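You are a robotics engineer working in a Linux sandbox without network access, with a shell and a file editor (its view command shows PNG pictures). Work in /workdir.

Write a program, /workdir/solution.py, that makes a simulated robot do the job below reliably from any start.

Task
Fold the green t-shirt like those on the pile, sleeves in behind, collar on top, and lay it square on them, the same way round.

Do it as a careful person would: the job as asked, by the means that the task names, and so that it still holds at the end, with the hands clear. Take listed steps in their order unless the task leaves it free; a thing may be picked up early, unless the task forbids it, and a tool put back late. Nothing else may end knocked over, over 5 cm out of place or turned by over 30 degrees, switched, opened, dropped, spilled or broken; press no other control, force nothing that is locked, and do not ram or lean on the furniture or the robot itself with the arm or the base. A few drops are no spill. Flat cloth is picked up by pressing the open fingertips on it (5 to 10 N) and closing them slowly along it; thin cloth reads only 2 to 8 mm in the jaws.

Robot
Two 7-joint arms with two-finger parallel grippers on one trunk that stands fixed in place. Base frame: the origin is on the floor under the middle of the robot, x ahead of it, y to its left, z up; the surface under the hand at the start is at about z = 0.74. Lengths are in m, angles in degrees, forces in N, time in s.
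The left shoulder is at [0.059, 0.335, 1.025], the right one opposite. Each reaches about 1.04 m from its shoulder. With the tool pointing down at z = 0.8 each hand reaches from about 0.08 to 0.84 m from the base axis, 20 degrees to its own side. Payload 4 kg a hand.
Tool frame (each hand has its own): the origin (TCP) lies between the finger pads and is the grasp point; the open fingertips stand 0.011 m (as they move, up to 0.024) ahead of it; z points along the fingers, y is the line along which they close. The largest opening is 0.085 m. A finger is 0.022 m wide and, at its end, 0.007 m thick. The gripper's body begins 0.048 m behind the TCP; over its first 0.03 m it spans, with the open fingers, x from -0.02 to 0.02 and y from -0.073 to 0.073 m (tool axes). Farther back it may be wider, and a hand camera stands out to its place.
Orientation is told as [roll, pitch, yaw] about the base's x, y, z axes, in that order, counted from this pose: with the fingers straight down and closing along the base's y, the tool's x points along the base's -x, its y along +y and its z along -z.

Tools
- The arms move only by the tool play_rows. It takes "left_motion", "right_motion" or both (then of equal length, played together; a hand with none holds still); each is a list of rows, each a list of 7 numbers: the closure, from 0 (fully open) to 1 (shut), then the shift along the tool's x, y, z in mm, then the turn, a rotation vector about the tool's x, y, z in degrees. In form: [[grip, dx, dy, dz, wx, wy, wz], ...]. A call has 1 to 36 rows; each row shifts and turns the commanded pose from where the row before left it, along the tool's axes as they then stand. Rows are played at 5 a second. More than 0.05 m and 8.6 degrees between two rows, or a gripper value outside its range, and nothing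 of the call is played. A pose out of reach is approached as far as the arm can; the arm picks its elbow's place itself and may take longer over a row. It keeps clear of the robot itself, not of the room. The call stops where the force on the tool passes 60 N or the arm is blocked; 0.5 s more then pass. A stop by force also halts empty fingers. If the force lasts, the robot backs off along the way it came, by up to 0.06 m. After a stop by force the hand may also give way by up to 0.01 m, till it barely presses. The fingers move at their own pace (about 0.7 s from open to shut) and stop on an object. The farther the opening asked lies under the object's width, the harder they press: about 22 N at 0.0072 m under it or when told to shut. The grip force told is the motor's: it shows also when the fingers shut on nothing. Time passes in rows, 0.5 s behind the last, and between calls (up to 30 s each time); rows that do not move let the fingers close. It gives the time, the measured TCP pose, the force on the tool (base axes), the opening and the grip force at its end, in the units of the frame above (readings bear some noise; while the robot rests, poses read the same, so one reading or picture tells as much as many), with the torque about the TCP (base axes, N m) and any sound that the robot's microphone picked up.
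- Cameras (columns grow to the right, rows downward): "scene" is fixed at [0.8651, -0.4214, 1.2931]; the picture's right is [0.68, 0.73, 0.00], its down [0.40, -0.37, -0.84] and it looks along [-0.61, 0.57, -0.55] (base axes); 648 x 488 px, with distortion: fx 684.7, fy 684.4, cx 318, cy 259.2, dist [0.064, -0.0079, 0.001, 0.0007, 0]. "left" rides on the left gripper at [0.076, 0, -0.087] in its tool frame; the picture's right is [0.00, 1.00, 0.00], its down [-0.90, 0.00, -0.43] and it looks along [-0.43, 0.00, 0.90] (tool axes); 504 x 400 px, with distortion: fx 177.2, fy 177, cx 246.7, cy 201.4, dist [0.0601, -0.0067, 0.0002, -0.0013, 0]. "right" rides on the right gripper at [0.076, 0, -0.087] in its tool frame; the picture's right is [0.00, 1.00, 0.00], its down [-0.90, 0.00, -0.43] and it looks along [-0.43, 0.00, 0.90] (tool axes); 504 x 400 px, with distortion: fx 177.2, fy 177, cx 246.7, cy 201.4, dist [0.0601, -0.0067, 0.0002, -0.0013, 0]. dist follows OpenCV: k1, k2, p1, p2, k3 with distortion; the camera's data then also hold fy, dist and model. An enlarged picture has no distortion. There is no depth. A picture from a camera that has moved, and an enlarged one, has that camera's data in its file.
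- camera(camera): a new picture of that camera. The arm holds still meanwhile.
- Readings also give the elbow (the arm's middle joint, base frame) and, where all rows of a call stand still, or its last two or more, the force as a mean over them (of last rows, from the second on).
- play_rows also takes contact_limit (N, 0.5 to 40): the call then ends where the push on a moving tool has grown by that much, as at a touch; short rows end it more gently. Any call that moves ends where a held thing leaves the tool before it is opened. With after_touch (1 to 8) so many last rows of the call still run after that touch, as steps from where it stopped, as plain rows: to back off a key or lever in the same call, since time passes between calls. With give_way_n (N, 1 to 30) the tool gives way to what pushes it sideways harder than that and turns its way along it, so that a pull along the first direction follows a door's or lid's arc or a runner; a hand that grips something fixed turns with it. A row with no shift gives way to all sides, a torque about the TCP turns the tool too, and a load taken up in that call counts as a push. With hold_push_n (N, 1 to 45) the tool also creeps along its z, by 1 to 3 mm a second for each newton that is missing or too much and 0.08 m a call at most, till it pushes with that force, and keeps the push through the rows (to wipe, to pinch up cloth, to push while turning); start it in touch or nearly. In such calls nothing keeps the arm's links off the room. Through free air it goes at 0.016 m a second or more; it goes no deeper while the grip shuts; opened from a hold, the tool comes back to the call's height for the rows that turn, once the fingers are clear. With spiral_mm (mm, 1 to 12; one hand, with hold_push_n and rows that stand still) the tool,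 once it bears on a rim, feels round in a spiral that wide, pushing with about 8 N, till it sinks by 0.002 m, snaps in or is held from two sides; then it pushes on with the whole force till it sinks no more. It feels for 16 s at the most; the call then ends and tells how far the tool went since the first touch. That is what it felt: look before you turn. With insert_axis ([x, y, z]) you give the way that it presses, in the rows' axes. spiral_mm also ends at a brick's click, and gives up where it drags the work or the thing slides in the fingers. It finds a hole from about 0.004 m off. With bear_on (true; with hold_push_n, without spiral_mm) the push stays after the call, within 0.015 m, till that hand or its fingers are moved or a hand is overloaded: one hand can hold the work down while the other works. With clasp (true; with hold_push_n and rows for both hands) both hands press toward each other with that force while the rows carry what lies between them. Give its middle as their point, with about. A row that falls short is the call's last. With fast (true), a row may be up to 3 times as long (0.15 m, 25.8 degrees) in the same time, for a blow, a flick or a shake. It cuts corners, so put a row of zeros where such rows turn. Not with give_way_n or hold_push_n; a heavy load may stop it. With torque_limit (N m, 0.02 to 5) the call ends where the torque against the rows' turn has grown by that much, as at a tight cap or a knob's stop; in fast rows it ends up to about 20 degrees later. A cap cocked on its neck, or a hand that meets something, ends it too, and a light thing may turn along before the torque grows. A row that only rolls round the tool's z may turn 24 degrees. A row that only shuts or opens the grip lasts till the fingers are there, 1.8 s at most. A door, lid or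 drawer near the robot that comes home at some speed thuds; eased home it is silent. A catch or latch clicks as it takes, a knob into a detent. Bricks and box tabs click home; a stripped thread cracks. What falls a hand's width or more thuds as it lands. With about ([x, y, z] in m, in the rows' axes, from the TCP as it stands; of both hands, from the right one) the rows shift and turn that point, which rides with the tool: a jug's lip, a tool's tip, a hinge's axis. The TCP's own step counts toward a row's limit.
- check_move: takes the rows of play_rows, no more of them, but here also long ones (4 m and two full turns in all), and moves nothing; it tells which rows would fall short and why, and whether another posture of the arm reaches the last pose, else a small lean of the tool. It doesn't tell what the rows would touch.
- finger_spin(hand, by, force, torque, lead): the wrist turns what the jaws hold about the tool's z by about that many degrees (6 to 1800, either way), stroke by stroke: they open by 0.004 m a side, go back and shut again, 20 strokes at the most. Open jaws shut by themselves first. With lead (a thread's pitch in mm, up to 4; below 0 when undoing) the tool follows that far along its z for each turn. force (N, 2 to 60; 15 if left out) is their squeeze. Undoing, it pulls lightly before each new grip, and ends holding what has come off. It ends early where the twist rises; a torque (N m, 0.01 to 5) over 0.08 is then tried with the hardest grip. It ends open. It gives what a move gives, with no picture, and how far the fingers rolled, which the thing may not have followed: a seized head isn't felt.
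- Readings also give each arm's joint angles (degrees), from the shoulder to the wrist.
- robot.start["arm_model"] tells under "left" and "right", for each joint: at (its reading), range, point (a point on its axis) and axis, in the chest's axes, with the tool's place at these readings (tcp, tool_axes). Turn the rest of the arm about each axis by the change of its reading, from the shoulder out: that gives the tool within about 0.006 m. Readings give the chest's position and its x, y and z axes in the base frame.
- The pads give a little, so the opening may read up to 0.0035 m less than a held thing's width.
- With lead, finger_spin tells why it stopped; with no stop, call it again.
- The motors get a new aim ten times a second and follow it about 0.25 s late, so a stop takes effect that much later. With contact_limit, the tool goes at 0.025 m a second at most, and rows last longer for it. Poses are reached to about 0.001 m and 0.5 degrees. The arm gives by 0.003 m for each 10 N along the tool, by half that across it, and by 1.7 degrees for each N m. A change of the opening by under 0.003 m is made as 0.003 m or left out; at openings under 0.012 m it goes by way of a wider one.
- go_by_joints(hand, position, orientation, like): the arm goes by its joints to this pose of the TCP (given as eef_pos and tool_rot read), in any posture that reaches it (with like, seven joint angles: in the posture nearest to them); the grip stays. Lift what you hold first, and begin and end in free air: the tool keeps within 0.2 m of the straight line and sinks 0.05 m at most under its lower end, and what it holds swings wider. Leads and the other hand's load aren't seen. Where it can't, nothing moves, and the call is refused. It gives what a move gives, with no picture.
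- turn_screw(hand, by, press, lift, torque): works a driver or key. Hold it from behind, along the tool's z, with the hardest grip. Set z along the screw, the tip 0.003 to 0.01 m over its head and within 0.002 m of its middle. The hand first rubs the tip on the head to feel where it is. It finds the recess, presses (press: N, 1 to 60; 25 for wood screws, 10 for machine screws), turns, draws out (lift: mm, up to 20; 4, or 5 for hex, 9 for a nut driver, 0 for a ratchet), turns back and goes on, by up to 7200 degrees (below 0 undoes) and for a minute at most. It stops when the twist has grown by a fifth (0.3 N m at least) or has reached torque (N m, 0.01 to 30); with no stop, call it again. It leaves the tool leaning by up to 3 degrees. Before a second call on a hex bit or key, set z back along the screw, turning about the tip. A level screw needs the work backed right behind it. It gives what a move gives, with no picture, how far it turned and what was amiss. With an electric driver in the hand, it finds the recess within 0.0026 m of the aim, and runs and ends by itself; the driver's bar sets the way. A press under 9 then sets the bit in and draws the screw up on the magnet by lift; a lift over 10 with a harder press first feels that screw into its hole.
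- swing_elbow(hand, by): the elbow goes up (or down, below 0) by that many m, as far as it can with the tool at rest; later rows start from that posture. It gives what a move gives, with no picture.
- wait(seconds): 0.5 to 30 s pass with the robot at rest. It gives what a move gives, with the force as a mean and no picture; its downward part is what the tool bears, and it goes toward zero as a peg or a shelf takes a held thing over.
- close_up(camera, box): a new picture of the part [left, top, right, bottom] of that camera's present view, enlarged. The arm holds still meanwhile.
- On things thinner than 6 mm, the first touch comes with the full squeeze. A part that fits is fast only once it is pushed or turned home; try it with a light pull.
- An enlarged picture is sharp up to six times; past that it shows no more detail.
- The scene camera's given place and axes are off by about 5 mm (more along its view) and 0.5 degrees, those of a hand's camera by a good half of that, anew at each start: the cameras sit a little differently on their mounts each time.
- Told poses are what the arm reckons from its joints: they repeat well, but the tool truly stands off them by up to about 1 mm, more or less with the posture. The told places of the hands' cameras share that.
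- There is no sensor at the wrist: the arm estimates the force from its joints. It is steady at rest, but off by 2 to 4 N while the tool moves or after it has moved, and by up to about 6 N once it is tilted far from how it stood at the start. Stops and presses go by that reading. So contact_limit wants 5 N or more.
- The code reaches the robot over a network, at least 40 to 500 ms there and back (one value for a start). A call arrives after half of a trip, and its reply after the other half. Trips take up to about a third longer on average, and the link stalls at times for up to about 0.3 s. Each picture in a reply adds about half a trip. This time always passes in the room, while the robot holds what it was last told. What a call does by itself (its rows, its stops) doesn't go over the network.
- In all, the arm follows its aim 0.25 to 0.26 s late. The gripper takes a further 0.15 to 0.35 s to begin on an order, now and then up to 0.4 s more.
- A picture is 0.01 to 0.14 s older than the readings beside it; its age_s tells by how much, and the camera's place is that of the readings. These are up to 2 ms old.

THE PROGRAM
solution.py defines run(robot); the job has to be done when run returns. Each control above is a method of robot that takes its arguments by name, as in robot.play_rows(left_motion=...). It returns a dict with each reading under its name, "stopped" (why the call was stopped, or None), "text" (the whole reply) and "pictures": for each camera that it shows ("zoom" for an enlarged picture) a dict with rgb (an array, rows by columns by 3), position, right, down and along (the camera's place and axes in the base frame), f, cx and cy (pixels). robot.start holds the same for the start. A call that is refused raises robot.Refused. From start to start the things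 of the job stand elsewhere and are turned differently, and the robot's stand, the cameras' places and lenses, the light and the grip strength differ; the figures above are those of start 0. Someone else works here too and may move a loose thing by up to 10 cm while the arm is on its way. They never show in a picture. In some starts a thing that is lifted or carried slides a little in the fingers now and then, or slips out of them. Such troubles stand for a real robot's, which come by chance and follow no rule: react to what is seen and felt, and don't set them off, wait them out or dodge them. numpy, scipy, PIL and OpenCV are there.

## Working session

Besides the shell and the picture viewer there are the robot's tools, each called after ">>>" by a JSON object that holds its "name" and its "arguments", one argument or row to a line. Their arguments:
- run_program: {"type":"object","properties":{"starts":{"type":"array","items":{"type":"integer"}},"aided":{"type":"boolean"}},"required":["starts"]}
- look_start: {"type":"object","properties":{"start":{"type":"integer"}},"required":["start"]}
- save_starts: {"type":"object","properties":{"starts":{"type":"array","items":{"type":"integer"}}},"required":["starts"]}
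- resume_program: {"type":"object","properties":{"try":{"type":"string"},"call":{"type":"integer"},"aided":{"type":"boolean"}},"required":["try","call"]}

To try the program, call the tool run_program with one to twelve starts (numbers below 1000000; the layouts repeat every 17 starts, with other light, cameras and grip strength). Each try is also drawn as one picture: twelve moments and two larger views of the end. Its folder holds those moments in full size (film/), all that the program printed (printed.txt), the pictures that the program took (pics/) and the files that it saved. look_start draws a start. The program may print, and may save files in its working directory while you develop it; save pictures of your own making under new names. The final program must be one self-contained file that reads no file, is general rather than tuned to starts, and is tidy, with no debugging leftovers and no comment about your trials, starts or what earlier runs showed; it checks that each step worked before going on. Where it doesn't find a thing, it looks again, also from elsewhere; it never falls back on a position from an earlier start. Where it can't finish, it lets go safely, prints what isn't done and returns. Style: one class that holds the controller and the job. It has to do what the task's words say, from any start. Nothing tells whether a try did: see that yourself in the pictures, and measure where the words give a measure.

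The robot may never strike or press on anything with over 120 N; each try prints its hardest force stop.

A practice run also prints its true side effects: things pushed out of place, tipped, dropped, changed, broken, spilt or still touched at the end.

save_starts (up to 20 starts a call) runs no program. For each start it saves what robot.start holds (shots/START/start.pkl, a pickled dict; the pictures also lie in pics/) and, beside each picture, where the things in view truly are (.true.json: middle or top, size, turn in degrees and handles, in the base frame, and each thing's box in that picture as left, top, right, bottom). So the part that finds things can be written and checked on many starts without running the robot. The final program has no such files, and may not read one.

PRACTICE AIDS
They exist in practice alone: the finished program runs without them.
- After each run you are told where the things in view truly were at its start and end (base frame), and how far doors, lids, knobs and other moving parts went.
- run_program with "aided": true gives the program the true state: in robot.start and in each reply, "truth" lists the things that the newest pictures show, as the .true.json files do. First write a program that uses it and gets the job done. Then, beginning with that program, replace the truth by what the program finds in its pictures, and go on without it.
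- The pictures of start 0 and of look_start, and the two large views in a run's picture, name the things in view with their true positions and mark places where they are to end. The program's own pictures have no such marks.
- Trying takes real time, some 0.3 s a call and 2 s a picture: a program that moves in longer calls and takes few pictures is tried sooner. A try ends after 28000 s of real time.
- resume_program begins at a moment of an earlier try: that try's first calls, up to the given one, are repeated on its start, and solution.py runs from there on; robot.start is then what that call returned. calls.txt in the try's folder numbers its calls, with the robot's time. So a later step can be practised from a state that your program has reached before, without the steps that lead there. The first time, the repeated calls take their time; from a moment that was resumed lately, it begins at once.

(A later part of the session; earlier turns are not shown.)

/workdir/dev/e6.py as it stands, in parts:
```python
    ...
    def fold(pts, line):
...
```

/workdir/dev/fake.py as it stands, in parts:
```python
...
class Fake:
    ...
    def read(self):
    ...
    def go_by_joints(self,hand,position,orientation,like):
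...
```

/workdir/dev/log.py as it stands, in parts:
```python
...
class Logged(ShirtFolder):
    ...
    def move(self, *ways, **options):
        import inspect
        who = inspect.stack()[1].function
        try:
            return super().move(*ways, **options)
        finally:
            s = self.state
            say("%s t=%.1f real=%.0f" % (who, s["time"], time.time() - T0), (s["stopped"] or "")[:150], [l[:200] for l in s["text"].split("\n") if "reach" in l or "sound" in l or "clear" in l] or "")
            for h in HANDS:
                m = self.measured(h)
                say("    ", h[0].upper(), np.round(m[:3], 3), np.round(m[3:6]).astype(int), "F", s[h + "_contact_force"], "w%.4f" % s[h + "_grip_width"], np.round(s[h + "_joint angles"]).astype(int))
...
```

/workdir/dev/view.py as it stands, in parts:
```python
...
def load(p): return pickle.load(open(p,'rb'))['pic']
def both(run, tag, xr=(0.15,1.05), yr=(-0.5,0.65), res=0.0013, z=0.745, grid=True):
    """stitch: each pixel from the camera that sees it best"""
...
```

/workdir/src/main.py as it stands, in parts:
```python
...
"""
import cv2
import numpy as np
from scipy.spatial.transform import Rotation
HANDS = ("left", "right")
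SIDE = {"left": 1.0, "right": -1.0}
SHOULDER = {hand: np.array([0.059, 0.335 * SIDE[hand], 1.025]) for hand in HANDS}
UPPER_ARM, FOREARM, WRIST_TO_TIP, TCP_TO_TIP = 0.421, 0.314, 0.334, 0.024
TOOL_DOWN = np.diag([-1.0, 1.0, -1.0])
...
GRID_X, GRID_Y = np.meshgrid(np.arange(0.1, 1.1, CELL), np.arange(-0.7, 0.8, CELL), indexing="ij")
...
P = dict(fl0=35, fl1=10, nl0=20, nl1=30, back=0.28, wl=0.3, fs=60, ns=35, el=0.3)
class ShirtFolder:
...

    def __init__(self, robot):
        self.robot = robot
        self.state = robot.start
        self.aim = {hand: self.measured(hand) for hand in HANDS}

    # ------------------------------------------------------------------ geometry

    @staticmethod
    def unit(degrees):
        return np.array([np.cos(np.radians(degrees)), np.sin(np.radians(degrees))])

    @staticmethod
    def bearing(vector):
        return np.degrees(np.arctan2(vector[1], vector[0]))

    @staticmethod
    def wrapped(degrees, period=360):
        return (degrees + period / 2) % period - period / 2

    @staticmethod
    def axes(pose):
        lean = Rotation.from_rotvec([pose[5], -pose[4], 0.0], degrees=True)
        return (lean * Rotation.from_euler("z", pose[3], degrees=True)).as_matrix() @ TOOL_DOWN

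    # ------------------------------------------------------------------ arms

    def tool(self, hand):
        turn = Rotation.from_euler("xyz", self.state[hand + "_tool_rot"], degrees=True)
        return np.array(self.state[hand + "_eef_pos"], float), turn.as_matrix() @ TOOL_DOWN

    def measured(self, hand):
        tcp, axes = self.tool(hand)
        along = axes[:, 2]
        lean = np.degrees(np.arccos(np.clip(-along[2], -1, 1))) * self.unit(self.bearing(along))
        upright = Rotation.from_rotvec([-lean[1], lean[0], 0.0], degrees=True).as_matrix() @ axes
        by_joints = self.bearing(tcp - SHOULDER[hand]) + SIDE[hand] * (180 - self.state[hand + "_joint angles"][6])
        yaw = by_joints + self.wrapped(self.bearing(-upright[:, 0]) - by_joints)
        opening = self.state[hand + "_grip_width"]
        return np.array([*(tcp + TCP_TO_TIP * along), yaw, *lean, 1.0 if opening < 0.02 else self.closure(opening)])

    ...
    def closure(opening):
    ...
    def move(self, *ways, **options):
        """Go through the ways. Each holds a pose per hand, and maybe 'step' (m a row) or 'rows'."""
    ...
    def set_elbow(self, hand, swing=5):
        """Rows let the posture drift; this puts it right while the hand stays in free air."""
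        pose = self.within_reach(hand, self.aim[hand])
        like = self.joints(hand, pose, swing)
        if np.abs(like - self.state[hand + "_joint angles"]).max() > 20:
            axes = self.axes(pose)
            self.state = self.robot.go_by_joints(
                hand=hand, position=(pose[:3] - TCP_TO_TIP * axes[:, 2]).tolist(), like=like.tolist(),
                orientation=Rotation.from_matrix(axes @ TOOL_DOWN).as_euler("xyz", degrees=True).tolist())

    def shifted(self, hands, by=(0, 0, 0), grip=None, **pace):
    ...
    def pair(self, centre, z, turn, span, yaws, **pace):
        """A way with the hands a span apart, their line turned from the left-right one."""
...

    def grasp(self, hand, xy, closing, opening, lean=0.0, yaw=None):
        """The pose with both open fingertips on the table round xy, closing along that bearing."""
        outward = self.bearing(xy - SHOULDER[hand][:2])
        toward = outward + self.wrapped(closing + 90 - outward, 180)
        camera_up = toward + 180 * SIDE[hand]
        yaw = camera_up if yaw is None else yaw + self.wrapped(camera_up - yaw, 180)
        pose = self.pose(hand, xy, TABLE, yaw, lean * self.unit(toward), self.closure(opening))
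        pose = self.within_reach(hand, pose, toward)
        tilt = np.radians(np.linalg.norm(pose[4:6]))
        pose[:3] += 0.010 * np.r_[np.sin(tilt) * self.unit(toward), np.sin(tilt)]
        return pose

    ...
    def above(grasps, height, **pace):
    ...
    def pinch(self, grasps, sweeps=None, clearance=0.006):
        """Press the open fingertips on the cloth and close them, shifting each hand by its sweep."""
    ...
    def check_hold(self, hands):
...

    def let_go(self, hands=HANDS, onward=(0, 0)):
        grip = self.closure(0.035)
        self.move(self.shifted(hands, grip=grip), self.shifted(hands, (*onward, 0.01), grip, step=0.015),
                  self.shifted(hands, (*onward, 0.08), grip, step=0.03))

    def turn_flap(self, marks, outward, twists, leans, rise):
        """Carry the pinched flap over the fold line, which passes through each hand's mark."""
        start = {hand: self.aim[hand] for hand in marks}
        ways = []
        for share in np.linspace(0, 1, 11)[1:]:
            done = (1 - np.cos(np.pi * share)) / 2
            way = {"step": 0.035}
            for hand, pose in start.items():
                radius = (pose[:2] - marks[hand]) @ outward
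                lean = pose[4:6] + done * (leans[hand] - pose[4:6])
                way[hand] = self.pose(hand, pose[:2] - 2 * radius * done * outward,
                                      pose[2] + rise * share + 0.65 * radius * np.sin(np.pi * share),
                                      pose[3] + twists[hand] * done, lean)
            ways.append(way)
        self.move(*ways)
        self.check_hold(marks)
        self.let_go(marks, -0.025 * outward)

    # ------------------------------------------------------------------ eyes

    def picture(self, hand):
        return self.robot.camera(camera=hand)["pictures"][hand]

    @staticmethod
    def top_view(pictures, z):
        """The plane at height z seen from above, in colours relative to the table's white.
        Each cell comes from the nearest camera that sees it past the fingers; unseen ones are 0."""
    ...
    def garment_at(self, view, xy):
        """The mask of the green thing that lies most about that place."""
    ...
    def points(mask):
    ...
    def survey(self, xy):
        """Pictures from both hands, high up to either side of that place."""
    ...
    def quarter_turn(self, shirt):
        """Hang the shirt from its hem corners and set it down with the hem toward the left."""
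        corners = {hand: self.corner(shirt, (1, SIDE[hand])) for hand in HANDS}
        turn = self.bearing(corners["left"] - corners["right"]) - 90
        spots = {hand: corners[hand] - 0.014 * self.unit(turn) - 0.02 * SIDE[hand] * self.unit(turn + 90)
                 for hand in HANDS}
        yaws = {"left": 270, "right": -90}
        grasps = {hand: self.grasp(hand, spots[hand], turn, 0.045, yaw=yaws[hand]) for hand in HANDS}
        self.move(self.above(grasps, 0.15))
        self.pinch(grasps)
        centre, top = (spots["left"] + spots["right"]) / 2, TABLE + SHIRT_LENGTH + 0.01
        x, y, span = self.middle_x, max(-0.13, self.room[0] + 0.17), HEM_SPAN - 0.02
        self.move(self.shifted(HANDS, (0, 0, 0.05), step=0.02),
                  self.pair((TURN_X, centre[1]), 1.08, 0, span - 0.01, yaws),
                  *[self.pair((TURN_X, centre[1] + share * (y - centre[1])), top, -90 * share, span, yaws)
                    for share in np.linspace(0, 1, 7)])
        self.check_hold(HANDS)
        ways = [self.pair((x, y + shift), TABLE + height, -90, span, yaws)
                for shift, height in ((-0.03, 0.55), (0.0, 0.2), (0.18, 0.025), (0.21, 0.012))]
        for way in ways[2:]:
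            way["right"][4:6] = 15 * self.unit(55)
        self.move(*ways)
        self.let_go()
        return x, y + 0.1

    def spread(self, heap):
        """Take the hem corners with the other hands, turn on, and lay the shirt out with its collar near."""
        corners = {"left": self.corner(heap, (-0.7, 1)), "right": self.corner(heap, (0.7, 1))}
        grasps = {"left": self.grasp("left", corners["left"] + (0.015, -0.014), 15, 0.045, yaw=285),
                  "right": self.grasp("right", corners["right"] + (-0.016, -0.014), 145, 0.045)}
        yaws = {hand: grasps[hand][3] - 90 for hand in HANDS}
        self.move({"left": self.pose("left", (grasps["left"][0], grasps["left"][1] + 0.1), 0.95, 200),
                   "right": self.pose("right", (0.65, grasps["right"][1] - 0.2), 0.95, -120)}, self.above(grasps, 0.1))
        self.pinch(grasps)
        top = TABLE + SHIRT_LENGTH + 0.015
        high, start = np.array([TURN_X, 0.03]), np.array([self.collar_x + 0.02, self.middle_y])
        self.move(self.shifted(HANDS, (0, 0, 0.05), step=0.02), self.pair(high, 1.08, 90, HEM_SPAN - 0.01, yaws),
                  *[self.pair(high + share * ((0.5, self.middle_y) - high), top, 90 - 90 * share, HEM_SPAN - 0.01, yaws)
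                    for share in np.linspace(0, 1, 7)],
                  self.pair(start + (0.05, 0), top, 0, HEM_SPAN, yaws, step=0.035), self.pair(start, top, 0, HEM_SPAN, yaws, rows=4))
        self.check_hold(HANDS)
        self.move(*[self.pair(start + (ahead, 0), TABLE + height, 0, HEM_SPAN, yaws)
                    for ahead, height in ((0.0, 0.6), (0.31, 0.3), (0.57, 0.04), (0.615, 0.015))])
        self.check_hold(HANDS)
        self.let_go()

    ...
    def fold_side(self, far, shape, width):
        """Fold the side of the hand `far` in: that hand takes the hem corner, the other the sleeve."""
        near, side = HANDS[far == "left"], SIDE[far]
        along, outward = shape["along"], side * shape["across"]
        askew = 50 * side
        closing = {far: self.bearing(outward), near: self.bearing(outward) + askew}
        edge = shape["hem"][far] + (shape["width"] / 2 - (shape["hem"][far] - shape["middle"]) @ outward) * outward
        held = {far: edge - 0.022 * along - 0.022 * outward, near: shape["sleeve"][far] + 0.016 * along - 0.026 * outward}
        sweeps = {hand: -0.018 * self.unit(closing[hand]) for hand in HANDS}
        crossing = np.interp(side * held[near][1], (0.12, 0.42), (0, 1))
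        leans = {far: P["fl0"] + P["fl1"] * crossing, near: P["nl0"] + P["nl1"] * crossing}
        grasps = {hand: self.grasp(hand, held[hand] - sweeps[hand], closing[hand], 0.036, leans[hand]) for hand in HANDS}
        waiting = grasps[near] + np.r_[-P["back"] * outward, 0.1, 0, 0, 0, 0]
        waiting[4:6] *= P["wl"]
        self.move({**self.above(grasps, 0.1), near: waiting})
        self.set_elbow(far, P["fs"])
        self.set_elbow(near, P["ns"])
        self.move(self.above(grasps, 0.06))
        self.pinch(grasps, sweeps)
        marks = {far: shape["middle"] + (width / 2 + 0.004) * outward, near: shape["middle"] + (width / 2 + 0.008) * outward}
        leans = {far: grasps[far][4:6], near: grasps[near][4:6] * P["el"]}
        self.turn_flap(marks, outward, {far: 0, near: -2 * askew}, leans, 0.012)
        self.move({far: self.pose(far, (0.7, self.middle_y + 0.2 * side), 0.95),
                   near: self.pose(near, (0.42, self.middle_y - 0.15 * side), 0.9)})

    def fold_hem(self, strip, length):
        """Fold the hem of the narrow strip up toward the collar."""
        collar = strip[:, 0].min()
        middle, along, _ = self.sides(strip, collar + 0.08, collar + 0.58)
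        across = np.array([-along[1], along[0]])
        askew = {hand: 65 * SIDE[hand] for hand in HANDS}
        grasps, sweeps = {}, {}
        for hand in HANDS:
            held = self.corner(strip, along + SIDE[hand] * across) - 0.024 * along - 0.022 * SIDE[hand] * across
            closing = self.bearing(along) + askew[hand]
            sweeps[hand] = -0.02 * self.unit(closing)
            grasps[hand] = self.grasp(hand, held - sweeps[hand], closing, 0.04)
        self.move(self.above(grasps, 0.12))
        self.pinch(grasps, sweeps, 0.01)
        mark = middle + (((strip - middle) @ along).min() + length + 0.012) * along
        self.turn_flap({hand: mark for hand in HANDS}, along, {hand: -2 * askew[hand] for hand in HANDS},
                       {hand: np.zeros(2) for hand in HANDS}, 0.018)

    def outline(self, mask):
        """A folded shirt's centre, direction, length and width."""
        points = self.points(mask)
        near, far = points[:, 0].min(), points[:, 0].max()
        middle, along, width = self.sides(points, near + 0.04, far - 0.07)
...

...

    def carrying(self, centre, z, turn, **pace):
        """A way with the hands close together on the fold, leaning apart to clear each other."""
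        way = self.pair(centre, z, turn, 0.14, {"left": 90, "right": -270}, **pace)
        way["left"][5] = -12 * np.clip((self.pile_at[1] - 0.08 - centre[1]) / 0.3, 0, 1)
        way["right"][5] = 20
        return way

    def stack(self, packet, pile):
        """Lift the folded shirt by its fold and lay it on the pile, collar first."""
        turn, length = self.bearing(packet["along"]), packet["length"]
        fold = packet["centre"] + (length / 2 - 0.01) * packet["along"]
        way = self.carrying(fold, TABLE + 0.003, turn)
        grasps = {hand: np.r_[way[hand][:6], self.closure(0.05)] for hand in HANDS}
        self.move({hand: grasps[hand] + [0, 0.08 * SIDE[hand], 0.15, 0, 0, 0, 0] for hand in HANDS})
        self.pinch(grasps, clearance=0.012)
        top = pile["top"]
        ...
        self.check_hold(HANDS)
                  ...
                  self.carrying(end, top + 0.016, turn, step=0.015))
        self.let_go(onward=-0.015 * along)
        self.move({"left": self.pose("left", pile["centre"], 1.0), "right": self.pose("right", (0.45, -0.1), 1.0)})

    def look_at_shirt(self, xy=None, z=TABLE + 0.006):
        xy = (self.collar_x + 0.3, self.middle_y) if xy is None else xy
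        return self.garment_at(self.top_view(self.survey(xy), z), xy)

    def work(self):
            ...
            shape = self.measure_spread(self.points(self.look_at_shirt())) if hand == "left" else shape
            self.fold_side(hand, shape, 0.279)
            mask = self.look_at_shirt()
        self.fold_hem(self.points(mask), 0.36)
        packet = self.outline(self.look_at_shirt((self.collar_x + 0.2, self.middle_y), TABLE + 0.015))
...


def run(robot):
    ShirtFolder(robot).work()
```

View /workdir/pics/o.png

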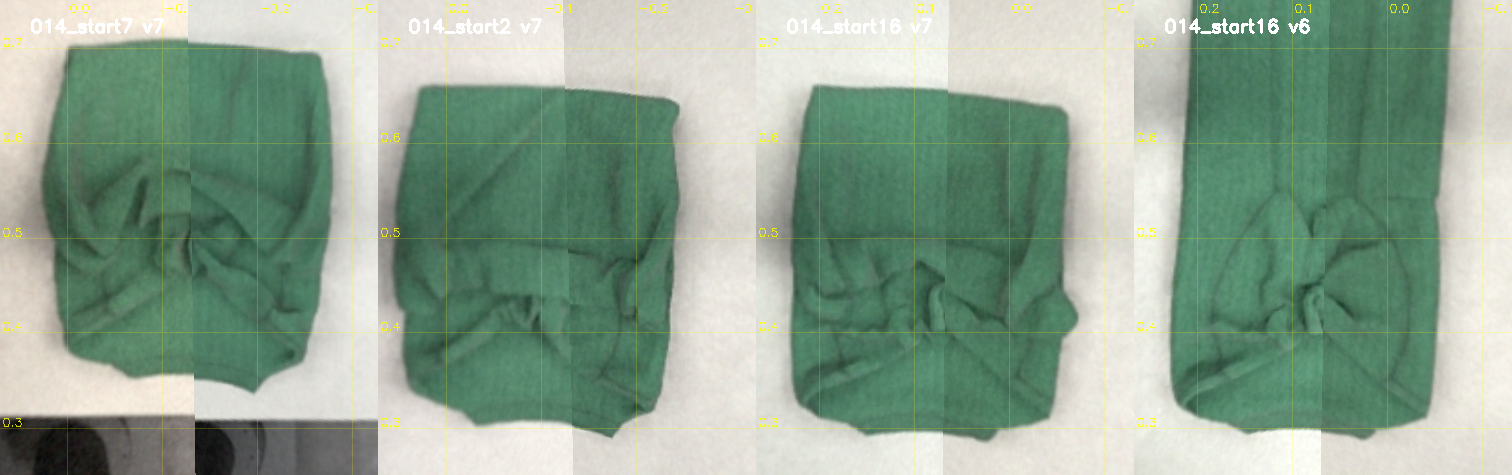

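```bash
cd /workdir; cat > dev/zoom2.py <<'E'
import sys; sys.path.insert(0,'/workdir/dev')
from view import *
# usage: zoom2.py cols width run:tag:x0:x1:y0:y1[:z] ...   (marks true corners)
cols,W=int(sys.argv[1]),int(sys.argv[2]); ims=[]
for a in sys.argv[3:]:
    r,t,*b=a.split(':'); b=list(map(float,b)); z=b[4] if len(b)>4 else 0.746
    res=(b[3]-b[2])/W
    im=both(r,t,xr=b[:2],yr=b[2:4],res=res,z=z)
    tr=pickle.load(open(f'/workdir/runs/{r}/{t}_left.pkl','rb')).get('truth') or []
    for th in (tr['things'] if isinstance(tr,dict) else tr):
        if th['name']=='green t-shirt':
            for c in th['own_corners']+[th['neck']]: cv2.circle(im,(int((b[3]-c[1])/res),int((b[1]-c[0])/res)),3,(0,0,255),-1)
    ims.append(im[:,:W-1])
H=max(i.shape[0] for i in ims); ims=[np.vstack([i,np.zeros((H-i.shape[0],)+i.shape[1:],'u1')]) for i in ims]
while len(ims)%cols: ims.append(ims[0]*0)
cv2.imwrite('/workdir/pics/o.png',np.vstack([np.hstack(ims[k:k+cols]) for k in range(0,len(ims),cols)]))
E
python3 dev/zoom2.py 3 500 014_start7:v1:0.3:0.9:-0.45:0.2 014_start7:v3:0.25:0.88:-0.4:0.2 014_start7:v4:0.45:1.0:-0.45:0.2 014_start16:v1:0.2:0.8:-0.22:0.43 014_start16:v3:0.22:0.85:-0.35:0.25 014_start16:v4:0.45:1.0:-0.25:0.4; sed -n '/view 2/,/view 4/p' runs/014_start7/log.txt | cut -c1-150
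```

```text
  view 2 own [[0.718, -0.372, 0.742], [0.747, 0.051, 0.741], [0.43, 0.129, 0.75], [0.414, -0.359, 0.778]] neck [0.402, -0.115, 0.742] mid [0.538, -0.1
  == find_things (37999, 2)
quarter_turn t=13.2 real=13  
     L [0.743 0.022 0.892] [267   2 -22] F [-0.6, -2.2, -0.1] w0.0449 [ 17  64  10  27 -30  82 -99]
     R [ 0.728 -0.341  0.89 ] [-92   0   1] F [0.8, -0.3, -0.4] w0.0452 [-3 58 -7 37  6 85 87]
pinch t=14.9 real=18  
     L [0.743 0.022 0.75 ] [267   0 -20] F [1.5, -2.3, 1.7] w0.0449 [ 18  75  10  28 -30  74 -95]
     R [ 0.728 -0.345  0.747] [-93   0   0] F [-0.5, -0.3, 0.8] w0.0452 [-4 65 -7 49  7 66 85]
pinch t=22.9 real=65  
     L [0.745 0.017 0.745] [268   0 -20] F [-0.7, 0.0, 7.3] w0.0041 [ 18  75  10  28 -30  73 -96]
     R [ 0.728 -0.343  0.742] [-92   0   0] F [-1.1, -0.7, 7.0] w0.0061 [-4 65 -7 50  7 65 86]
quarter_turn t=31.9 real=131  
     L [ 0.827 -0.13   1.395] [180  68 -41] F [-2.9, -1.6, 0.4] w0.0041 [ 32  40   5  28  -8  32 -27]
     R [ 0.393 -0.131  1.394] [-180   30   18] F [4.7, -0.3, 0.1] w0.0054 [ -3  -4 -27  48  -6 100 -27]
quarter_turn t=36.2 real=167  
     L [0.781 0.079 0.752] [180   8  -3] F [-0.4, -4.4, 2.0] w0.0041 [ 21  74   8  26  -8  71 -17]
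     R [0.344 0.081 0.753] [-180    9   12] F [1.3, -1.1, 0.8] w0.0051 [ 47  40 -12 112  30  15 -83]
let_go t=38.7 real=182  
     L [0.779 0.081 0.831] [180  10  -3] F [0.3, -2.8, -1.5] w0.0354 [ 21  67   8  29  -8  74 -17]
     R [0.346 0.08  0.832] [-180    9   13] F [1.1, 0.4, 0.3] w0.0354 [ 41  31 -20 109  24  27 -77]
survey t=42.0 real=185  
     L [0.562 0.171 1.146] [90  5 -2] F [-1.2, -1.6, 1.5] w0.0000 [14 27 -7 48  3 99 70]
     R [ 0.563 -0.23   1.145] [-90   4   1] F [-0.6, -0.2, 1.5] w0.0000 [-17  45 -90  49  55 114  48]
  view 3 own [[0.322, 0.066, 0.742], [0.804, 0.062, 0.748], [0.811, -0.161, 0.741], [0.31, -0.211, 0.745]] neck [0.569, -0.132, 0.742] mid [0.564, -0.
spread t=52.7 real=197  
     L [0.34  0.073 0.84 ] [285   0   0] F [1.8, -2.9, 1.2] w0.0452 [  53   24   14  115   -9   42 -138]
     R [0.79  0.082 0.844] [-125   16   21] F [0.0, -0.7, 0.4] w0.0449 [23 69 -8 27 -6 61 32]
pinch t=54.1 real=202  
     L [0.34  0.072 0.746] [285   0   0] F [-0.3, -2.2, 3.1] w0.0452 [  50   36   11  119  -14   26 -134]
     R [0.79  0.082 0.75 ] [-125   15   20] F [0.7, 0.0, 1.6] w0.0449 [23 76 -8 28 -6 54 34]
pinch t=62.2 real=277  
     L [0.341 0.071 0.745] [285   0  -1] F [1.6, -1.7, 7.3] w0.0071 [  50   36   10  120  -15   25 -133]
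     R [0.791 0.088 0.747] [-125   15   20] F [-1.2, 0.7, 7.5] w0.0065 [24 78 -8 25 -6 56 34]
spread t=72.5 real=357  
     L [0.307 0.095 1.401] [195  27 -25] F [1.4, -2.7, -1.2] w0.0024 [ 58 -11   8  54   5 100 -62]
     R [ 0.306 -0.359  1.4  ] [-215   41   -4] F [1.7, 0.4, -0.2] w0.0024 [  6 -24   2  64   7 100 -35]
spread t=78.7 real=399  
     L [0.92  0.09  0.754] [195  31  -9] F [-1.5, -3.0, 1.8] w0.0024 [ 19  77  18  29 -22  43 -23]
     R [ 0.926 -0.362  0.758] [-215   26   -1] F [0.2, 0.8, 0.3] w0.0024 [  0  77  10  24 -12  53 -30]
let_go t=80.5 real=411  
     L [0.923 0.095 0.834] [195  32  -9] F [0.0, -1.2, 0.4] w0.0357 [ 19  72  21  27 -23  50 -24]
     R [ 0.922 -0.36   0.835] [-215   28   -1] F [0.8, -1.0, 0.6] w0.0357 [  0  70  10  27 -12  56 -29]
survey t=85.3 real=416  
     L [0.589 0.071 1.146] [90  9 -5] F [-0.5, -2.4, 0.7] w0.0000 [29 33  8 39 -6 98 67]
     R [ 0.587 -0.332  1.145] [-90   5   0] F [0.2, -1.1, 0.7] w0.0000 [ -4  28  -7  48   3 100  88]
  view 4 own [[0.891, 0.088, 0.757], [0.883, -0.364, 0.747], [0.459, -0.413, 0.758], [0.464, 0.15, 0.753]] neck [0.346, -0.125, 0.742] mid [0.649, -0.
```

View /workdir/pics/o.png

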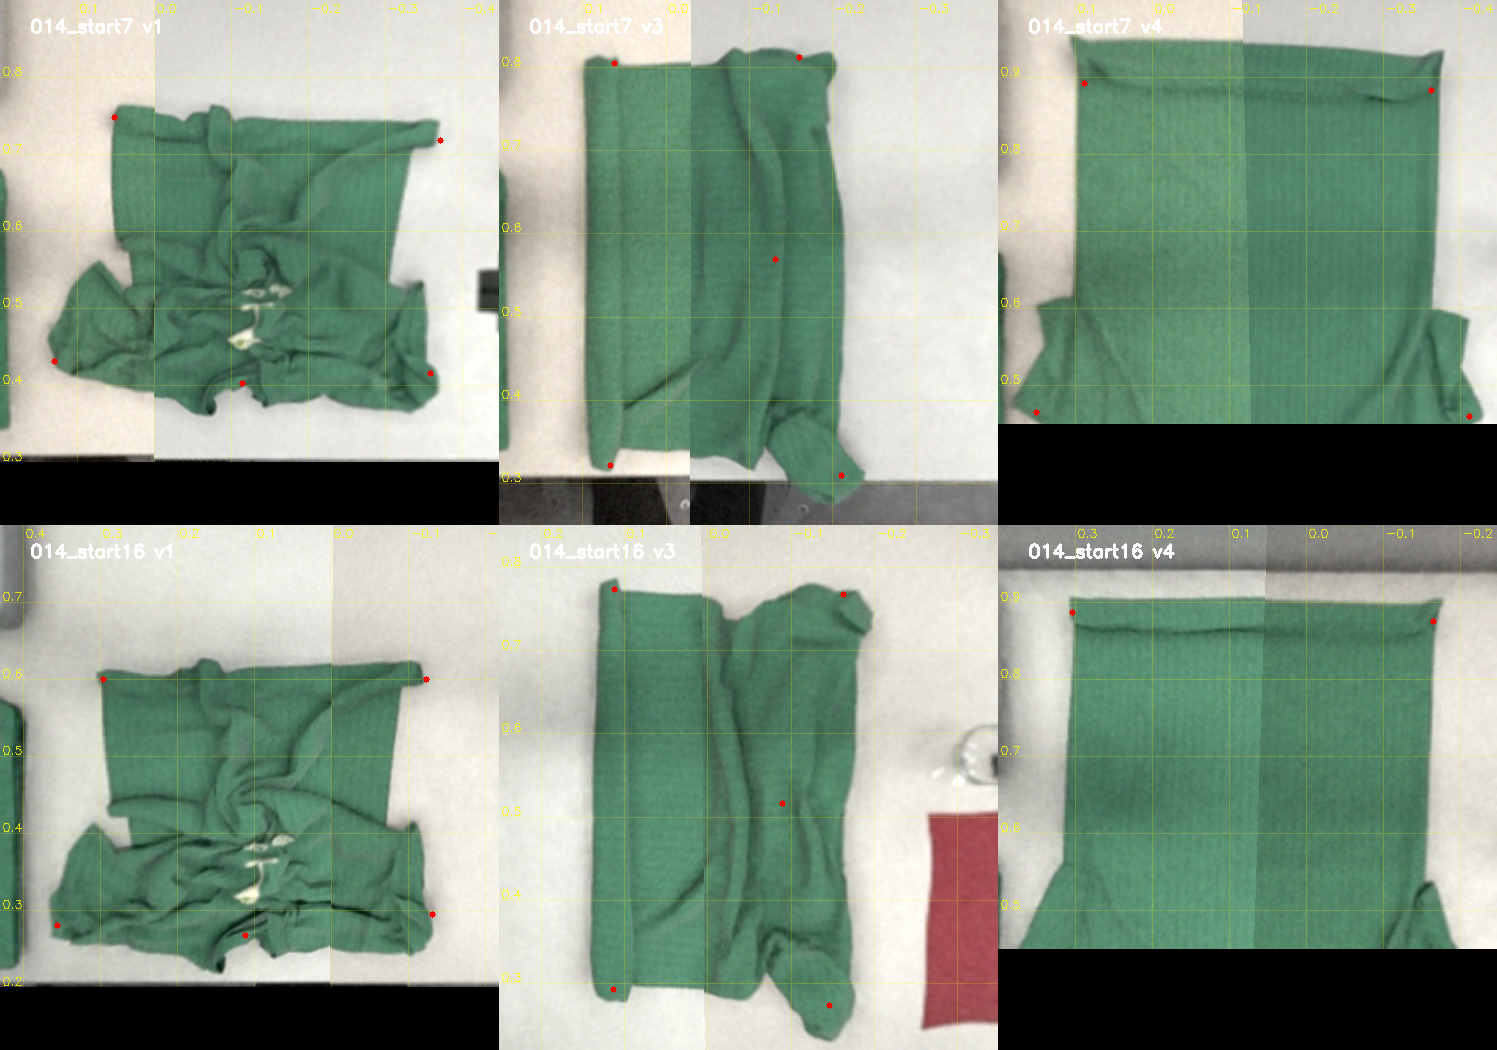

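```bash
cd /workdir; cp src/main.py src/main_014.py; python3 - <<'E'
s=open('src/main.py').read()
def rep(a,b,n=1):
    global s
    assert s.count(a)==n,(a,s.count(a))
    s=s.replace(a,b)
rep('''    # ------------------------------------------------------------------ arms
''','''    def slant(self, axes, yaw_near):
        """The yaw and lean of a pose with these tool axes."""
        along = axes[:, 2]
        lean = np.degrees(np.arccos(np.clip(-along[2], -1, 1))) * self.unit(self.bearing(along))
        upright = Rotation.from_rotvec([-lean[1], lean[0], 0.0], degrees=True).as_matrix() @ axes
        return np.array([yaw_near + self.wrapped(self.bearing(-upright[:, 0]) - yaw_near), *lean])

    def turned(self, vector, degrees):
        cos, sin = self.unit(degrees)
        return np.array([cos * vector[0] - sin * vector[1], sin * vector[0] + cos * vector[1]])

    # ------------------------------------------------------------------ arms
''')
a=s.index("        along = axes[:, 2]\n        lean = np.degrees(np.arccos(np.clip(-along[2], -1, 1))) * self.unit(self.bearing(along))\n        upright = Rotation.from_rotvec([-lean[1], lean[0], 0.0], degrees=True).as_matrix() @ axes\n        by_joints")
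b=s.index("    @staticmethod\n    def closure")
s=s[:a]+'''        yaw = self.bearing(tcp - SHOULDER[hand]) + SIDE[hand] * (180 - self.state[hand + "_joint angles"][6])
        opening = self.state[hand + "_grip_width"]
        return np.array([*(tcp + TCP_TO_TIP * axes[:, 2]), *self.slant(axes, yaw),
                         1.0 if opening < 0.02 else self.closure(opening)])

'''+s[b:]
rep('''            self.state = self.robot.go_by_joints(
                hand=hand, position=(pose[:3] - TCP_TO_TIP * axes[:, 2]).tolist(), like=like.tolist(),
                orientation=Rotation.from_matrix(axes @ TOOL_DOWN).as_euler("xyz", degrees=True).tolist())
''','''            with suppress(self.robot.Refused):
                self.state = self.robot.go_by_joints(
                    hand=hand, position=(pose[:3] - TCP_TO_TIP * axes[:, 2]).tolist(), like=like.tolist(),
                    orientation=Rotation.from_matrix(axes @ TOOL_DOWN).as_euler("xyz", degrees=True).tolist())
''')
rep("import cv2\n","from contextlib import suppress\n\nimport cv2\n")
a=s.index("    def let_go("); b=s.index("    # ------------------------------------------------------------------ eyes")
s=s[:a]+'''    def let_go(self, strokes):
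        """Open the fingers and stroke the cloth that stood between them flat, each hand by its shift."""
        grip = self.closure(0.03)
        ways = [{hand: np.r_[self.aim[hand][:3] + np.r_[share * stroke, rise], self.aim[hand][3:6], grip]
                 for hand, stroke in strokes.items()} for share, rise in ((0, 0), (1, 0.004), (1.2, 0.08))]
        self.move(ways[0], {**ways[1], "step": 0.015}, {**ways[2], "step": 0.03})

    def turn_flap(self, marks, outward, askew, upright, rise, arch):
        """Carry the pinched flap over the fold line, which passes through each hand's mark.
        A hand that pinches askew turns to its mirror image, and gives up that share of its lean."""
        start = {hand: self.aim[hand] for hand in marks}
        ways = []
        for share in np.linspace(0, 1, 11)[1:]:
            done = (1 - np.cos(np.pi * share)) / 2
            way = {"step": 0.035}
            for hand, pose in start.items():
                radius, twist = (pose[:2] - marks[hand]) @ outward, -2 * askew[hand] * done
                lean = (1 - upright[hand] * done) * (pose[4:6] if upright[hand] else self.turned(pose[4:6], twist))
                way[hand] = self.pose(hand, pose[:2] - 2 * radius * done * outward,
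                                      pose[2] + rise * share + arch * radius * np.sin(np.pi * share),
                                      pose[3] + twist, lean)
            ways.append(way)
        self.move(*ways)
        self.check_hold(marks)
        self.let_go({hand: -0.035 * self.turned(outward, -askew[hand]) for hand in marks})

'''+s[b:]
rep('''        self.move(*ways)
        self.let_go()
        return x, y + 0.1''','''        self.move(*ways)
        self.let_go({hand: np.array([0, 0.055]) for hand in HANDS})
        return x, y + 0.1''')
rep("((-0.03, 0.55), (0.0, 0.2), (0.18, 0.025), (0.21, 0.012))","((-0.03, 0.55), (-0.02, 0.2), (0.15, 0.025), (0.18, 0.012))")
rep('''        grasps = {"left": self.grasp("left", corners["left"] + (0.015, -0.014), 15, 0.045, yaw=285),
                  "right": self.grasp("right", corners["right"] + (-0.016, -0.014), 145, 0.045)}
''','''        closing = {"left": 120, "right": 145}
''') if False else None
rep('''self.grasp("left", corners["left"] + (0.015, -0.014), 15, 0.045, yaw=285)''','''self.grasp("left", corners["left"] + (0.015, -0.014), 15, 0.045, yaw=285)''')
rep('''        self.check_hold(HANDS)
        self.let_go()

    def measure_spread''','''        self.check_hold(HANDS)
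        self.let_go({hand: np.array([0.04, 0]) for hand in HANDS})

    def measure_spread''')
rep('''        leans = {far: grasps[far][4:6], near: grasps[near][4:6] * P["el"]}
        self.turn_flap(marks, outward, {far: 0, near: -2 * askew}, leans, 0.012)
''','''        self.turn_flap(marks, outward, {far: 0, near: askew}, {far: 0, near: 1 - P["el"]}, 0.012, 0.65)
''')
rep("(width / 2 + 0.004) * outward","(width / 2 + 0.000) * outward")
a=s.index("        askew = {hand: 65 * SIDE[hand] for hand in HANDS}"); b=s.index("    def outline(")
s=s[:a]+'''        grasps, sweeps, askew = {}, {}, {}
        for hand in HANDS:
            lane = strip[np.abs((strip - middle) @ across - 0.088 * SIDE[hand]) < 0.012]
            held = middle + 0.088 * SIDE[hand] * across + (((lane - middle) @ along).max() - 0.028) * along
            for askew[hand] in SIDE[hand] * np.arange(20, 70, 5):
                closing = self.bearing(along) + askew[hand]
                sweeps[hand] = -0.024 * self.unit(closing)
                grasps[hand] = self.grasp(hand, held - sweeps[hand], closing, 0.048, toward=closing - 90 * SIDE[hand])
                if np.linalg.norm(grasps[hand][4:6]) < P["hl"]:
                    break
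        self.move(self.above(grasps, 0.12))
        self.pinch(grasps, sweeps, 0.012)
        mark = middle + (((strip - middle) @ along).min() + length + 0.012) * along
        self.turn_flap({hand: mark for hand in HANDS}, along, askew, {hand: 0 for hand in HANDS}, 0.018, P["arch"])

'''+s[b:]
rep('''    def grasp(self, hand, xy, closing, opening, lean=0.0, yaw=None):''','''    def grasp(self, hand, xy, closing, opening, lean=0.0, yaw=None, toward=None):''')
rep('''        outward = self.bearing(xy - SHOULDER[hand][:2])
''','''        outward = self.bearing(xy - SHOULDER[hand][:2]) if toward is None else toward
''')
a=s.index("    def carrying("); b=s.index("    def stack(")
s=s[:a]+'''    def carrying(self, centre, z, turn, **pace):
        """A way with both hands on the fold. They keep their roll against it, so that it stays
        straight, and pitch about it as far as the right arm needs to get there."""
        way = self.pair(centre, z, turn, P["gap"], {"left": 90, "right": -90}, **pace)
        for pitch in range(0, 90, 2):
            frame = Rotation.from_euler("ZY", (turn, -pitch), degrees=True).as_matrix()
            axes = {hand: frame @ self.axes([0, 0, 0, way[hand][3] - turn, 0, roll])
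                    for hand, roll in (("left", 0), ("right", P["roll"]))}
            if np.linalg.norm(way["right"][:3] - WRIST_TO_TIP * axes["right"][:, 2] - SHOULDER["right"]) < 0.716:
                break
        for hand in HANDS:
            way[hand][3:6] = self.slant(axes[hand], way[hand][3])
        return way

'''+s[b:]
rep("self.let_go(onward=-0.015 * along)","self.let_go({hand: -0.025 * along for hand in HANDS})")
rep('''        return self.garment_at(self.top_view(self.survey(xy), z), xy)''','''        view = self.top_view(self.survey(xy), z)
        view[GRID_Y > self.room[1] - 0.004] = 0
        return self.garment_at(view, xy)''')
rep("el=0.3)","el=0.3, hl=45, arch=0.5, gap=0.176, roll=33)")
rep("self.fold_side(hand, shape, 0.279)","self.fold_side(hand, shape, 0.274)")
rep("self.fold_hem(self.points(mask), 0.36)","self.fold_hem(self.points(mask), 0.352)")
open('src/main.py','w').write(s)
E
python3 dev/kdry.py 7 12 2 16 0 9 6; python3 dev/kdry.py 12 @stack | cut -c1-200;  python3 dev/kdry.py 7 @hem | cut -c1-200
```

```text
start      err 0.000(16) clear 0.330(16) cam 0.243(7) q4 89(2) q6lo 73(6) q6hi 103(9) q7 156(12) q3 74(7) wall 0.166(7) low 0.348(9)
quarter    err 0.000(0) clear 0.175(12) cam 0.200(7) q4 125(2) q6lo 8(2) q6hi 104(6) q7 112(7) q3 60(6) wall 0.166(9) low 0.092(7)
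spread     err 0.000(7) clear 0.192(0) cam 0.237(7) q4 128(16) q6lo 19(16) q6hi 106(16) q7 150(6) q3 58(12) wall 0.084(2) low 0.117(6)
side left  err 0.000(6) clear 0.195(16) cam 0.227(16) q4 130(2) q6lo 14(16) q6hi 117(6) q7 148(16) q3 97(6) wall 0.166(2) low 0.120(6)
side right err 0.000(6) clear 0.164(9) cam 0.226(6) q4 125(16) q6lo 9(9) q6hi 117(9) q7 151(9) q3 97(9) wall 0.166(2) low 0.130(7)
hem        err 0.000(7) clear 0.304(7) cam 0.187(6) q4 116(16) q6lo 28(7) q6hi 100(12) q7 136(9) q3 51(7) wall 0.127(2) low 0.151(7)
look       err 0.000(2) clear 0.412(6) cam 0.260(6) q4 83(2) q6lo 96(6) q6hi 100(12) q7 85(2) q3 31(6) wall 0.163(9) low 0.517(6)
stack      err 0.000(7) clear 0.174(16) cam 0.099(16) q4 138(2) q6lo -22(12) q6hi 100(0) q7 175(12) q3 91(12) wall -0.031(12) low 0.126(12)
time [189, 190, 186, 192, 187, 184, 181]
159.2 0.616 ([0.49, 0.5, 1.15], [-25, 21, -6, 61, 2, 98, 27]) ([0.5, -0.13, 1.15], [7, 26, -28, 57, 10, 98, 58])
160.0 0.562 ([0.55, 0.4, 1.07], [-17, 26, -14, 70, 6, 85, 41]) ([0.55, -0.13, 1.06], [-2, 31, -30, 67, 3, 80, 66])
160.8 0.482 ([0.6, 0.31, 0.98], [-9, 36, -20, 71, 12, 76, 56]) ([0.6, -0.12, 0.98], [-9, 41, -33, 72, -3, 65, 75])
162.4 0.367 ([0.64, 0.21, 0.88], [1, 49, -24, 66, 19, 69, 66]) ([0.64, -0.09, 0.88], [-10, 54, -35, 72, -6, 53, 82])
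163.2 0.261 ([0.64, 0.15, 0.78], [7, 57, -21, 68, 21, 58, 60]) ([0.64, -0.04, 0.78], [-4, 64, -33, 72, -4, 42, 82])
164.8 0.261 ([0.64, 0.15, 0.78], [7, 57, -21, 68, 21, 58, 60]) ([0.64, -0.04, 0.78], [-4, 64, -33, 72, -4, 42, 82])
166.4 0.261 ([0.64, 0.15, 0.8], [7, 56, -22, 67, 21, 61, 60]) ([0.64, -0.04, 0.8], [-4, 62, -33, 72, -5, 44, 81])
167.2 0.261 ([0.59, 0.15, 0.92], [5, 42, -25, 73, 17, 69, 59]) ([0.59, -0.04, 0.91], [-6, 47, -36, 80, -8, 48, 77])
168.0 0.261 ([0.5, 0.15, 1.04], [4, 26, -28, 76, 12, 80, 58]) ([0.5, -0.04, 1.04], [-10, 29, -41, 86, -13, 57, 71])
168.8 0.261 ([0.43, 0.15, 1.16], [4, 16, -30, 70, 8, 97, 57]) ([0.43, -0.04, 1.15], [-15, 15, -45, 83, -19, 71, 66])
170.4 0.261 ([0.47, 0.23, 1.19], [-4, 15, -28, 64, 9, 98, 69]) ([0.47, 0.04, 1.19], [0, 22, -44, 68, -8, 71, 54])
171.2 0.261 ([0.53, 0.32, 1.19], [-16, 16, -25, 63, 8, 91, 83]) ([0.53, 0.13, 1.19], [18, 33, -38, 51, 4, 70, 47])
172.0 0.263 ([0.58, 0.41, 1.19], [-28, 16, -23, 67, 4, 76, 96]) ([0.59, 0.22, 1.19], [32, 42, -32, 36, 15, 66, 47])
172.8 0.268 ([0.62, 0.49, 1.18], [-49, 9, -26, 91, -23, 37, 128]) ([0.63, 0.3, 1.18], [42, 42, -20, 48, 31, 36, 41])
173.6 0.265 ([0.66, 0.57, 1.18], [-87, 43, -81, 104, -39, -6, 171]) ([0.67, 0.38, 1.17], [61, 53, 16, 44, 54, 15, 13])
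174.4 0.262 ([0.7, 0.61, 1.16], [-84, 67, -91, 103, -16, -18, 173]) ([0.7, 0.42, 1.16], [65, 68, 37, 29, 60, 14, -6])
176.0 0.262 ([0.71, 0.61, 1.14], [-82, 70, -90, 102, -14, -20, 174]) ([0.71, 0.42, 1.14], [65, 71, 46, 30, 62, 12, -17])
176.8 0.265 ([0.67, 0.61, 1.08], [-86, 57, -79, 106, -26, -12, 172]) ([0.67, 0.42, 1.08], [64, 64, 22, 39, 55, 15, 2])
177.6 0.265 ([0.59, 0.61, 1.01], [-66, 28, -34, 101, -32, 23, 156]) ([0.59, 0.42, 1.0], [55, 62, -12, 37, 38, 33, 26])
178.4 0.262 ([0.51, 0.61, 0.93], [-48, 27, -12, 98, -12, 39, 137]) ([0.52, 0.42, 0.93], [52, 65, -24, 34, 26, 45, 29])
179.2 0.261 ([0.44, 0.61, 0.86], [-41, 32, -3, 101, -1, 44, 129]) ([0.44, 0.42, 0.86], [50, 68, -31, 39, 19, 45, 27])
180.0 0.261 ([0.38, 0.61, 0.83], [-42, 33, -1, 107, 1, 40, 130]) ([0.38, 0.42, 0.82], [51, 68, -31, 48, 18, 39, 23])
181.6 0.261 ([0.35, 0.61, 0.82], [-46, 31, -2, 112, 1, 36, 133]) ([0.35, 0.42, 0.82], [53, 66, -30, 54, 18, 35, 19])
182.4 0.259 ([0.33, 0.61, 0.9], [-48, 22, -2, 109, 1, 49, 136]) ([0.33, 0.42, 0.9], [54, 60, -30, 52, 17, 42, 17])
184.0 0.324 ([0.39, 0.59, 0.94], [-40, 21, -3, 101, 1, 57, 127]) ([0.37, 0.26, 0.94], [40, 45, -33, 71, 15, 49, 21])
184.8 0.423 ([0.45, 0.56, 0.98], [-34, 23, -4, 91, 2, 66, 119]) ([0.4, 0.1, 0.98], [26, 34, -35, 81, 13, 60, 30])
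185.6 0.538 ([0.51, 0.53, 1.01], [-28, 27, -5, 78, 2, 76, 113]) ([0.44, -0.06, 1.01], [11, 26, -35, 84, 13, 73, 43])
187.2 0.557 ([0.51, 0.53, 1.06], [-24, 25, 0, 71, 0, 84, 91]) ([0.45, -0.1, 1.02], [8, 25, -34, 84, 14, 76, 47])
188.0 0.551 ([0.5, 0.53, 1.11], [-21, 23, 6, 66, -2, 91, 64]) ([0.45, -0.1, 1.02], [8, 25, -34, 84, 14, 76, 47])
188.8 0.546 ([0.48, 0.53, 1.16], [-18, 21, 12, 59, -5, 100, 36]) ([0.45, -0.1, 1.02], [8, 25, -34, 84, 14, 76, 47])
stack      err 0.000(12) clear 0.259(12) cam 0.099(12) q4 114(12) q6lo -22(12) q6hi 100(12) q7 175(12) q3 91(12) wall -0.031(12) low 0.126(12)
time [190]
134.7 0.403 ([0.62, 0.06, 1.14], [24, 40, -6, 32, 3, 98, 58]) ([0.62, -0.33, 1.14], [-4, 34, -8, 43, 2, 100, 84])
135.5 0.378 ([0.74, 0.03, 1.04], [21, 52, -4, 30, -1, 78, 42]) ([0.74, -0.29, 1.04], [-7, 45, -8, 43, -8, 78, 72])
136.3 0.354 ([0.86, -0.01, 0.94], [18, 64, -5, 31, -7, 50, 29]) ([0.87, -0.26, 0.94], [-8, 62, -11, 35, -19, 61, 64])
137.9 0.341 ([0.92, -0.02, 0.81], [17, 78, -8, 27, -12, 31, 28]) ([0.93, -0.25, 0.81], [-8, 78, -16, 27, -25, 50, 66])
139.5 0.341 ([0.92, -0.02, 0.78], [17, 82, -9, 27, -12, 28, 29]) ([0.93, -0.25, 0.78], [-8, 81, -16, 26, -25, 48, 68])
140.3 0.304 ([0.91, -0.04, 0.78], [19, 81, -7, 27, -12, 30, 26]) ([0.91, -0.23, 0.78], [-8, 78, -17, 35, -25, 43, 68])
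141.9 0.329 ([0.86, -0.04, 0.86], [13, 68, -17, 43, -12, 31, 40]) ([0.86, -0.23, 0.86], [-12, 68, -20, 44, -25, 50, 74])
142.7 0.366 ([0.76, -0.04, 0.9], [3, 61, -32, 56, -12, 40, 63]) ([0.76, -0.23, 0.9], [-19, 60, -26, 55, -22, 61, 89])
143.5 0.38 ([0.66, -0.03, 0.91], [-3, 60, -41, 62, -10, 52, 79]) ([0.66, -0.23, 0.91], [-24, 56, -30, 64, -19, 70, 103])
144.3 0.366 ([0.56, -0.04, 0.9], [-4, 61, -46, 66, -6, 63, 92]) ([0.56, -0.23, 0.9], [-27, 53, -34, 74, -14, 74, 115])
145.1 0.329 ([0.46, -0.04, 0.87], [-1, 64, -49, 71, -1, 69, 104]) ([0.46, -0.23, 0.87], [-28, 53, -36, 86, -7, 73, 127])
145.9 0.304 ([0.42, -0.04, 0.79], [3, 70, -48, 74, 4, 66, 111]) ([0.41, -0.23, 0.79], [-26, 59, -35, 93, -1, 65, 134])
147.5 0.357 ([0.4, -0.01, 0.8], [-1, 68, -48, 81, 4, 63, 112]) ([0.39, -0.25, 0.8], [-30, 56, -34, 98, 0, 64, 136])
149.1 0.374 ([0.4, 0.0, 0.9], [-2, 55, -49, 80, 1, 72, 102]) ([0.4, -0.27, 0.91], [-32, 42, -37, 96, -4, 75, 129])
149.9 0.389 ([0.44, 0.03, 1.03], [5, 38, -41, 69, 3, 86, 76]) ([0.44, -0.3, 1.03], [-27, 26, -32, 85, -2, 87, 108])
150.7 0.401 ([0.48, 0.06, 1.14], [15, 30, -32, 53, 11, 100, 54]) ([0.48, -0.33, 1.14], [-19, 19, -27, 68, 5, 98, 88])
151.9 0.405 ([0.49, 0.07, 1.17], [21, 26, -22, 52, 10, 100, 52]) ([0.49, -0.33, 1.17], [-17, 18, -26, 63, 8, 100, 84])
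151.9 0.405 ([0.49, 0.07, 1.17], [26, 25, -11, 52, 5, 99, 55]) ([0.49, -0.33, 1.17], [-17, 18, -26, 63, 8, 100, 84])
hem        err 0.000(7) clear 0.304(7) cam 0.188(7) q4 98(7) q6lo 28(7) q6hi 100(7) q7 136(7) q3 51(7) wall 0.138(7) low 0.151(7)
time [189]
```

```bash
cd /workdir; python3 - <<'E'
s=open('src/main.py').read()
a=s.index("            frame = Rotation.from_euler(\"ZY\""); b=s.index("            if np.linalg.norm(way[\"right\"][:3]")
s=s[:a]+'''            axes = {hand: Rotation.from_euler("ZY", (turn, -share * pitch), degrees=True).as_matrix()
                    @ self.axes([0, 0, 0, way[hand][3] - turn, 0, roll])
                    for hand, share, roll in (("left", 0.35, 0), ("right", 1, P["roll"]))}
'''+s[b:]
open('src/main.py','w').write(s)
s=open('dev/log.py').read()
s=s.replace('''        who = inspect.stack()[1].function''','''        who = inspect.stack()[1].function''')
s=s.replace('''def run(robot):
    Logged(robot).work()''','''def run(robot):
    Logged(robot).work()
''')
open('dev/log.py','w').write(s)
E
python3 dev/kdry.py 7 12 2 16 0 9 6 10 3| tail -3;  cat src/main.py dev/log.py > solution.py
```

```text
look       err 0.000(2) clear 0.412(3) cam 0.260(6) q4 83(2) q6lo 96(6) q6hi 100(12) q7 85(2) q3 31(6) wall 0.163(9) low 0.517(6)
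stack      err 0.000(3) clear 0.175(10) cam 0.099(10) q4 138(2) q6lo 0(2) q6hi 100(0) q7 141(16) q3 51(12) wall 0.059(2) low 0.126(12)
time [189, 190, 186, 192, 187, 184, 181, 189, 181]
```

```bash
cd /workdir; python3 - <<'E'
s=open('dev/log.py').read()
s=s.replace('''    def picture(self, hand):''','''            if who == "stack" and s["left_grip_width"] < 0.02:
                self.robot.camera(camera="scene")
    def picture(self, hand):''')
open('dev/log.py','w').write(s)
E
cat src/main.py dev/log.py > solution.py
```

```text
(no output)
```

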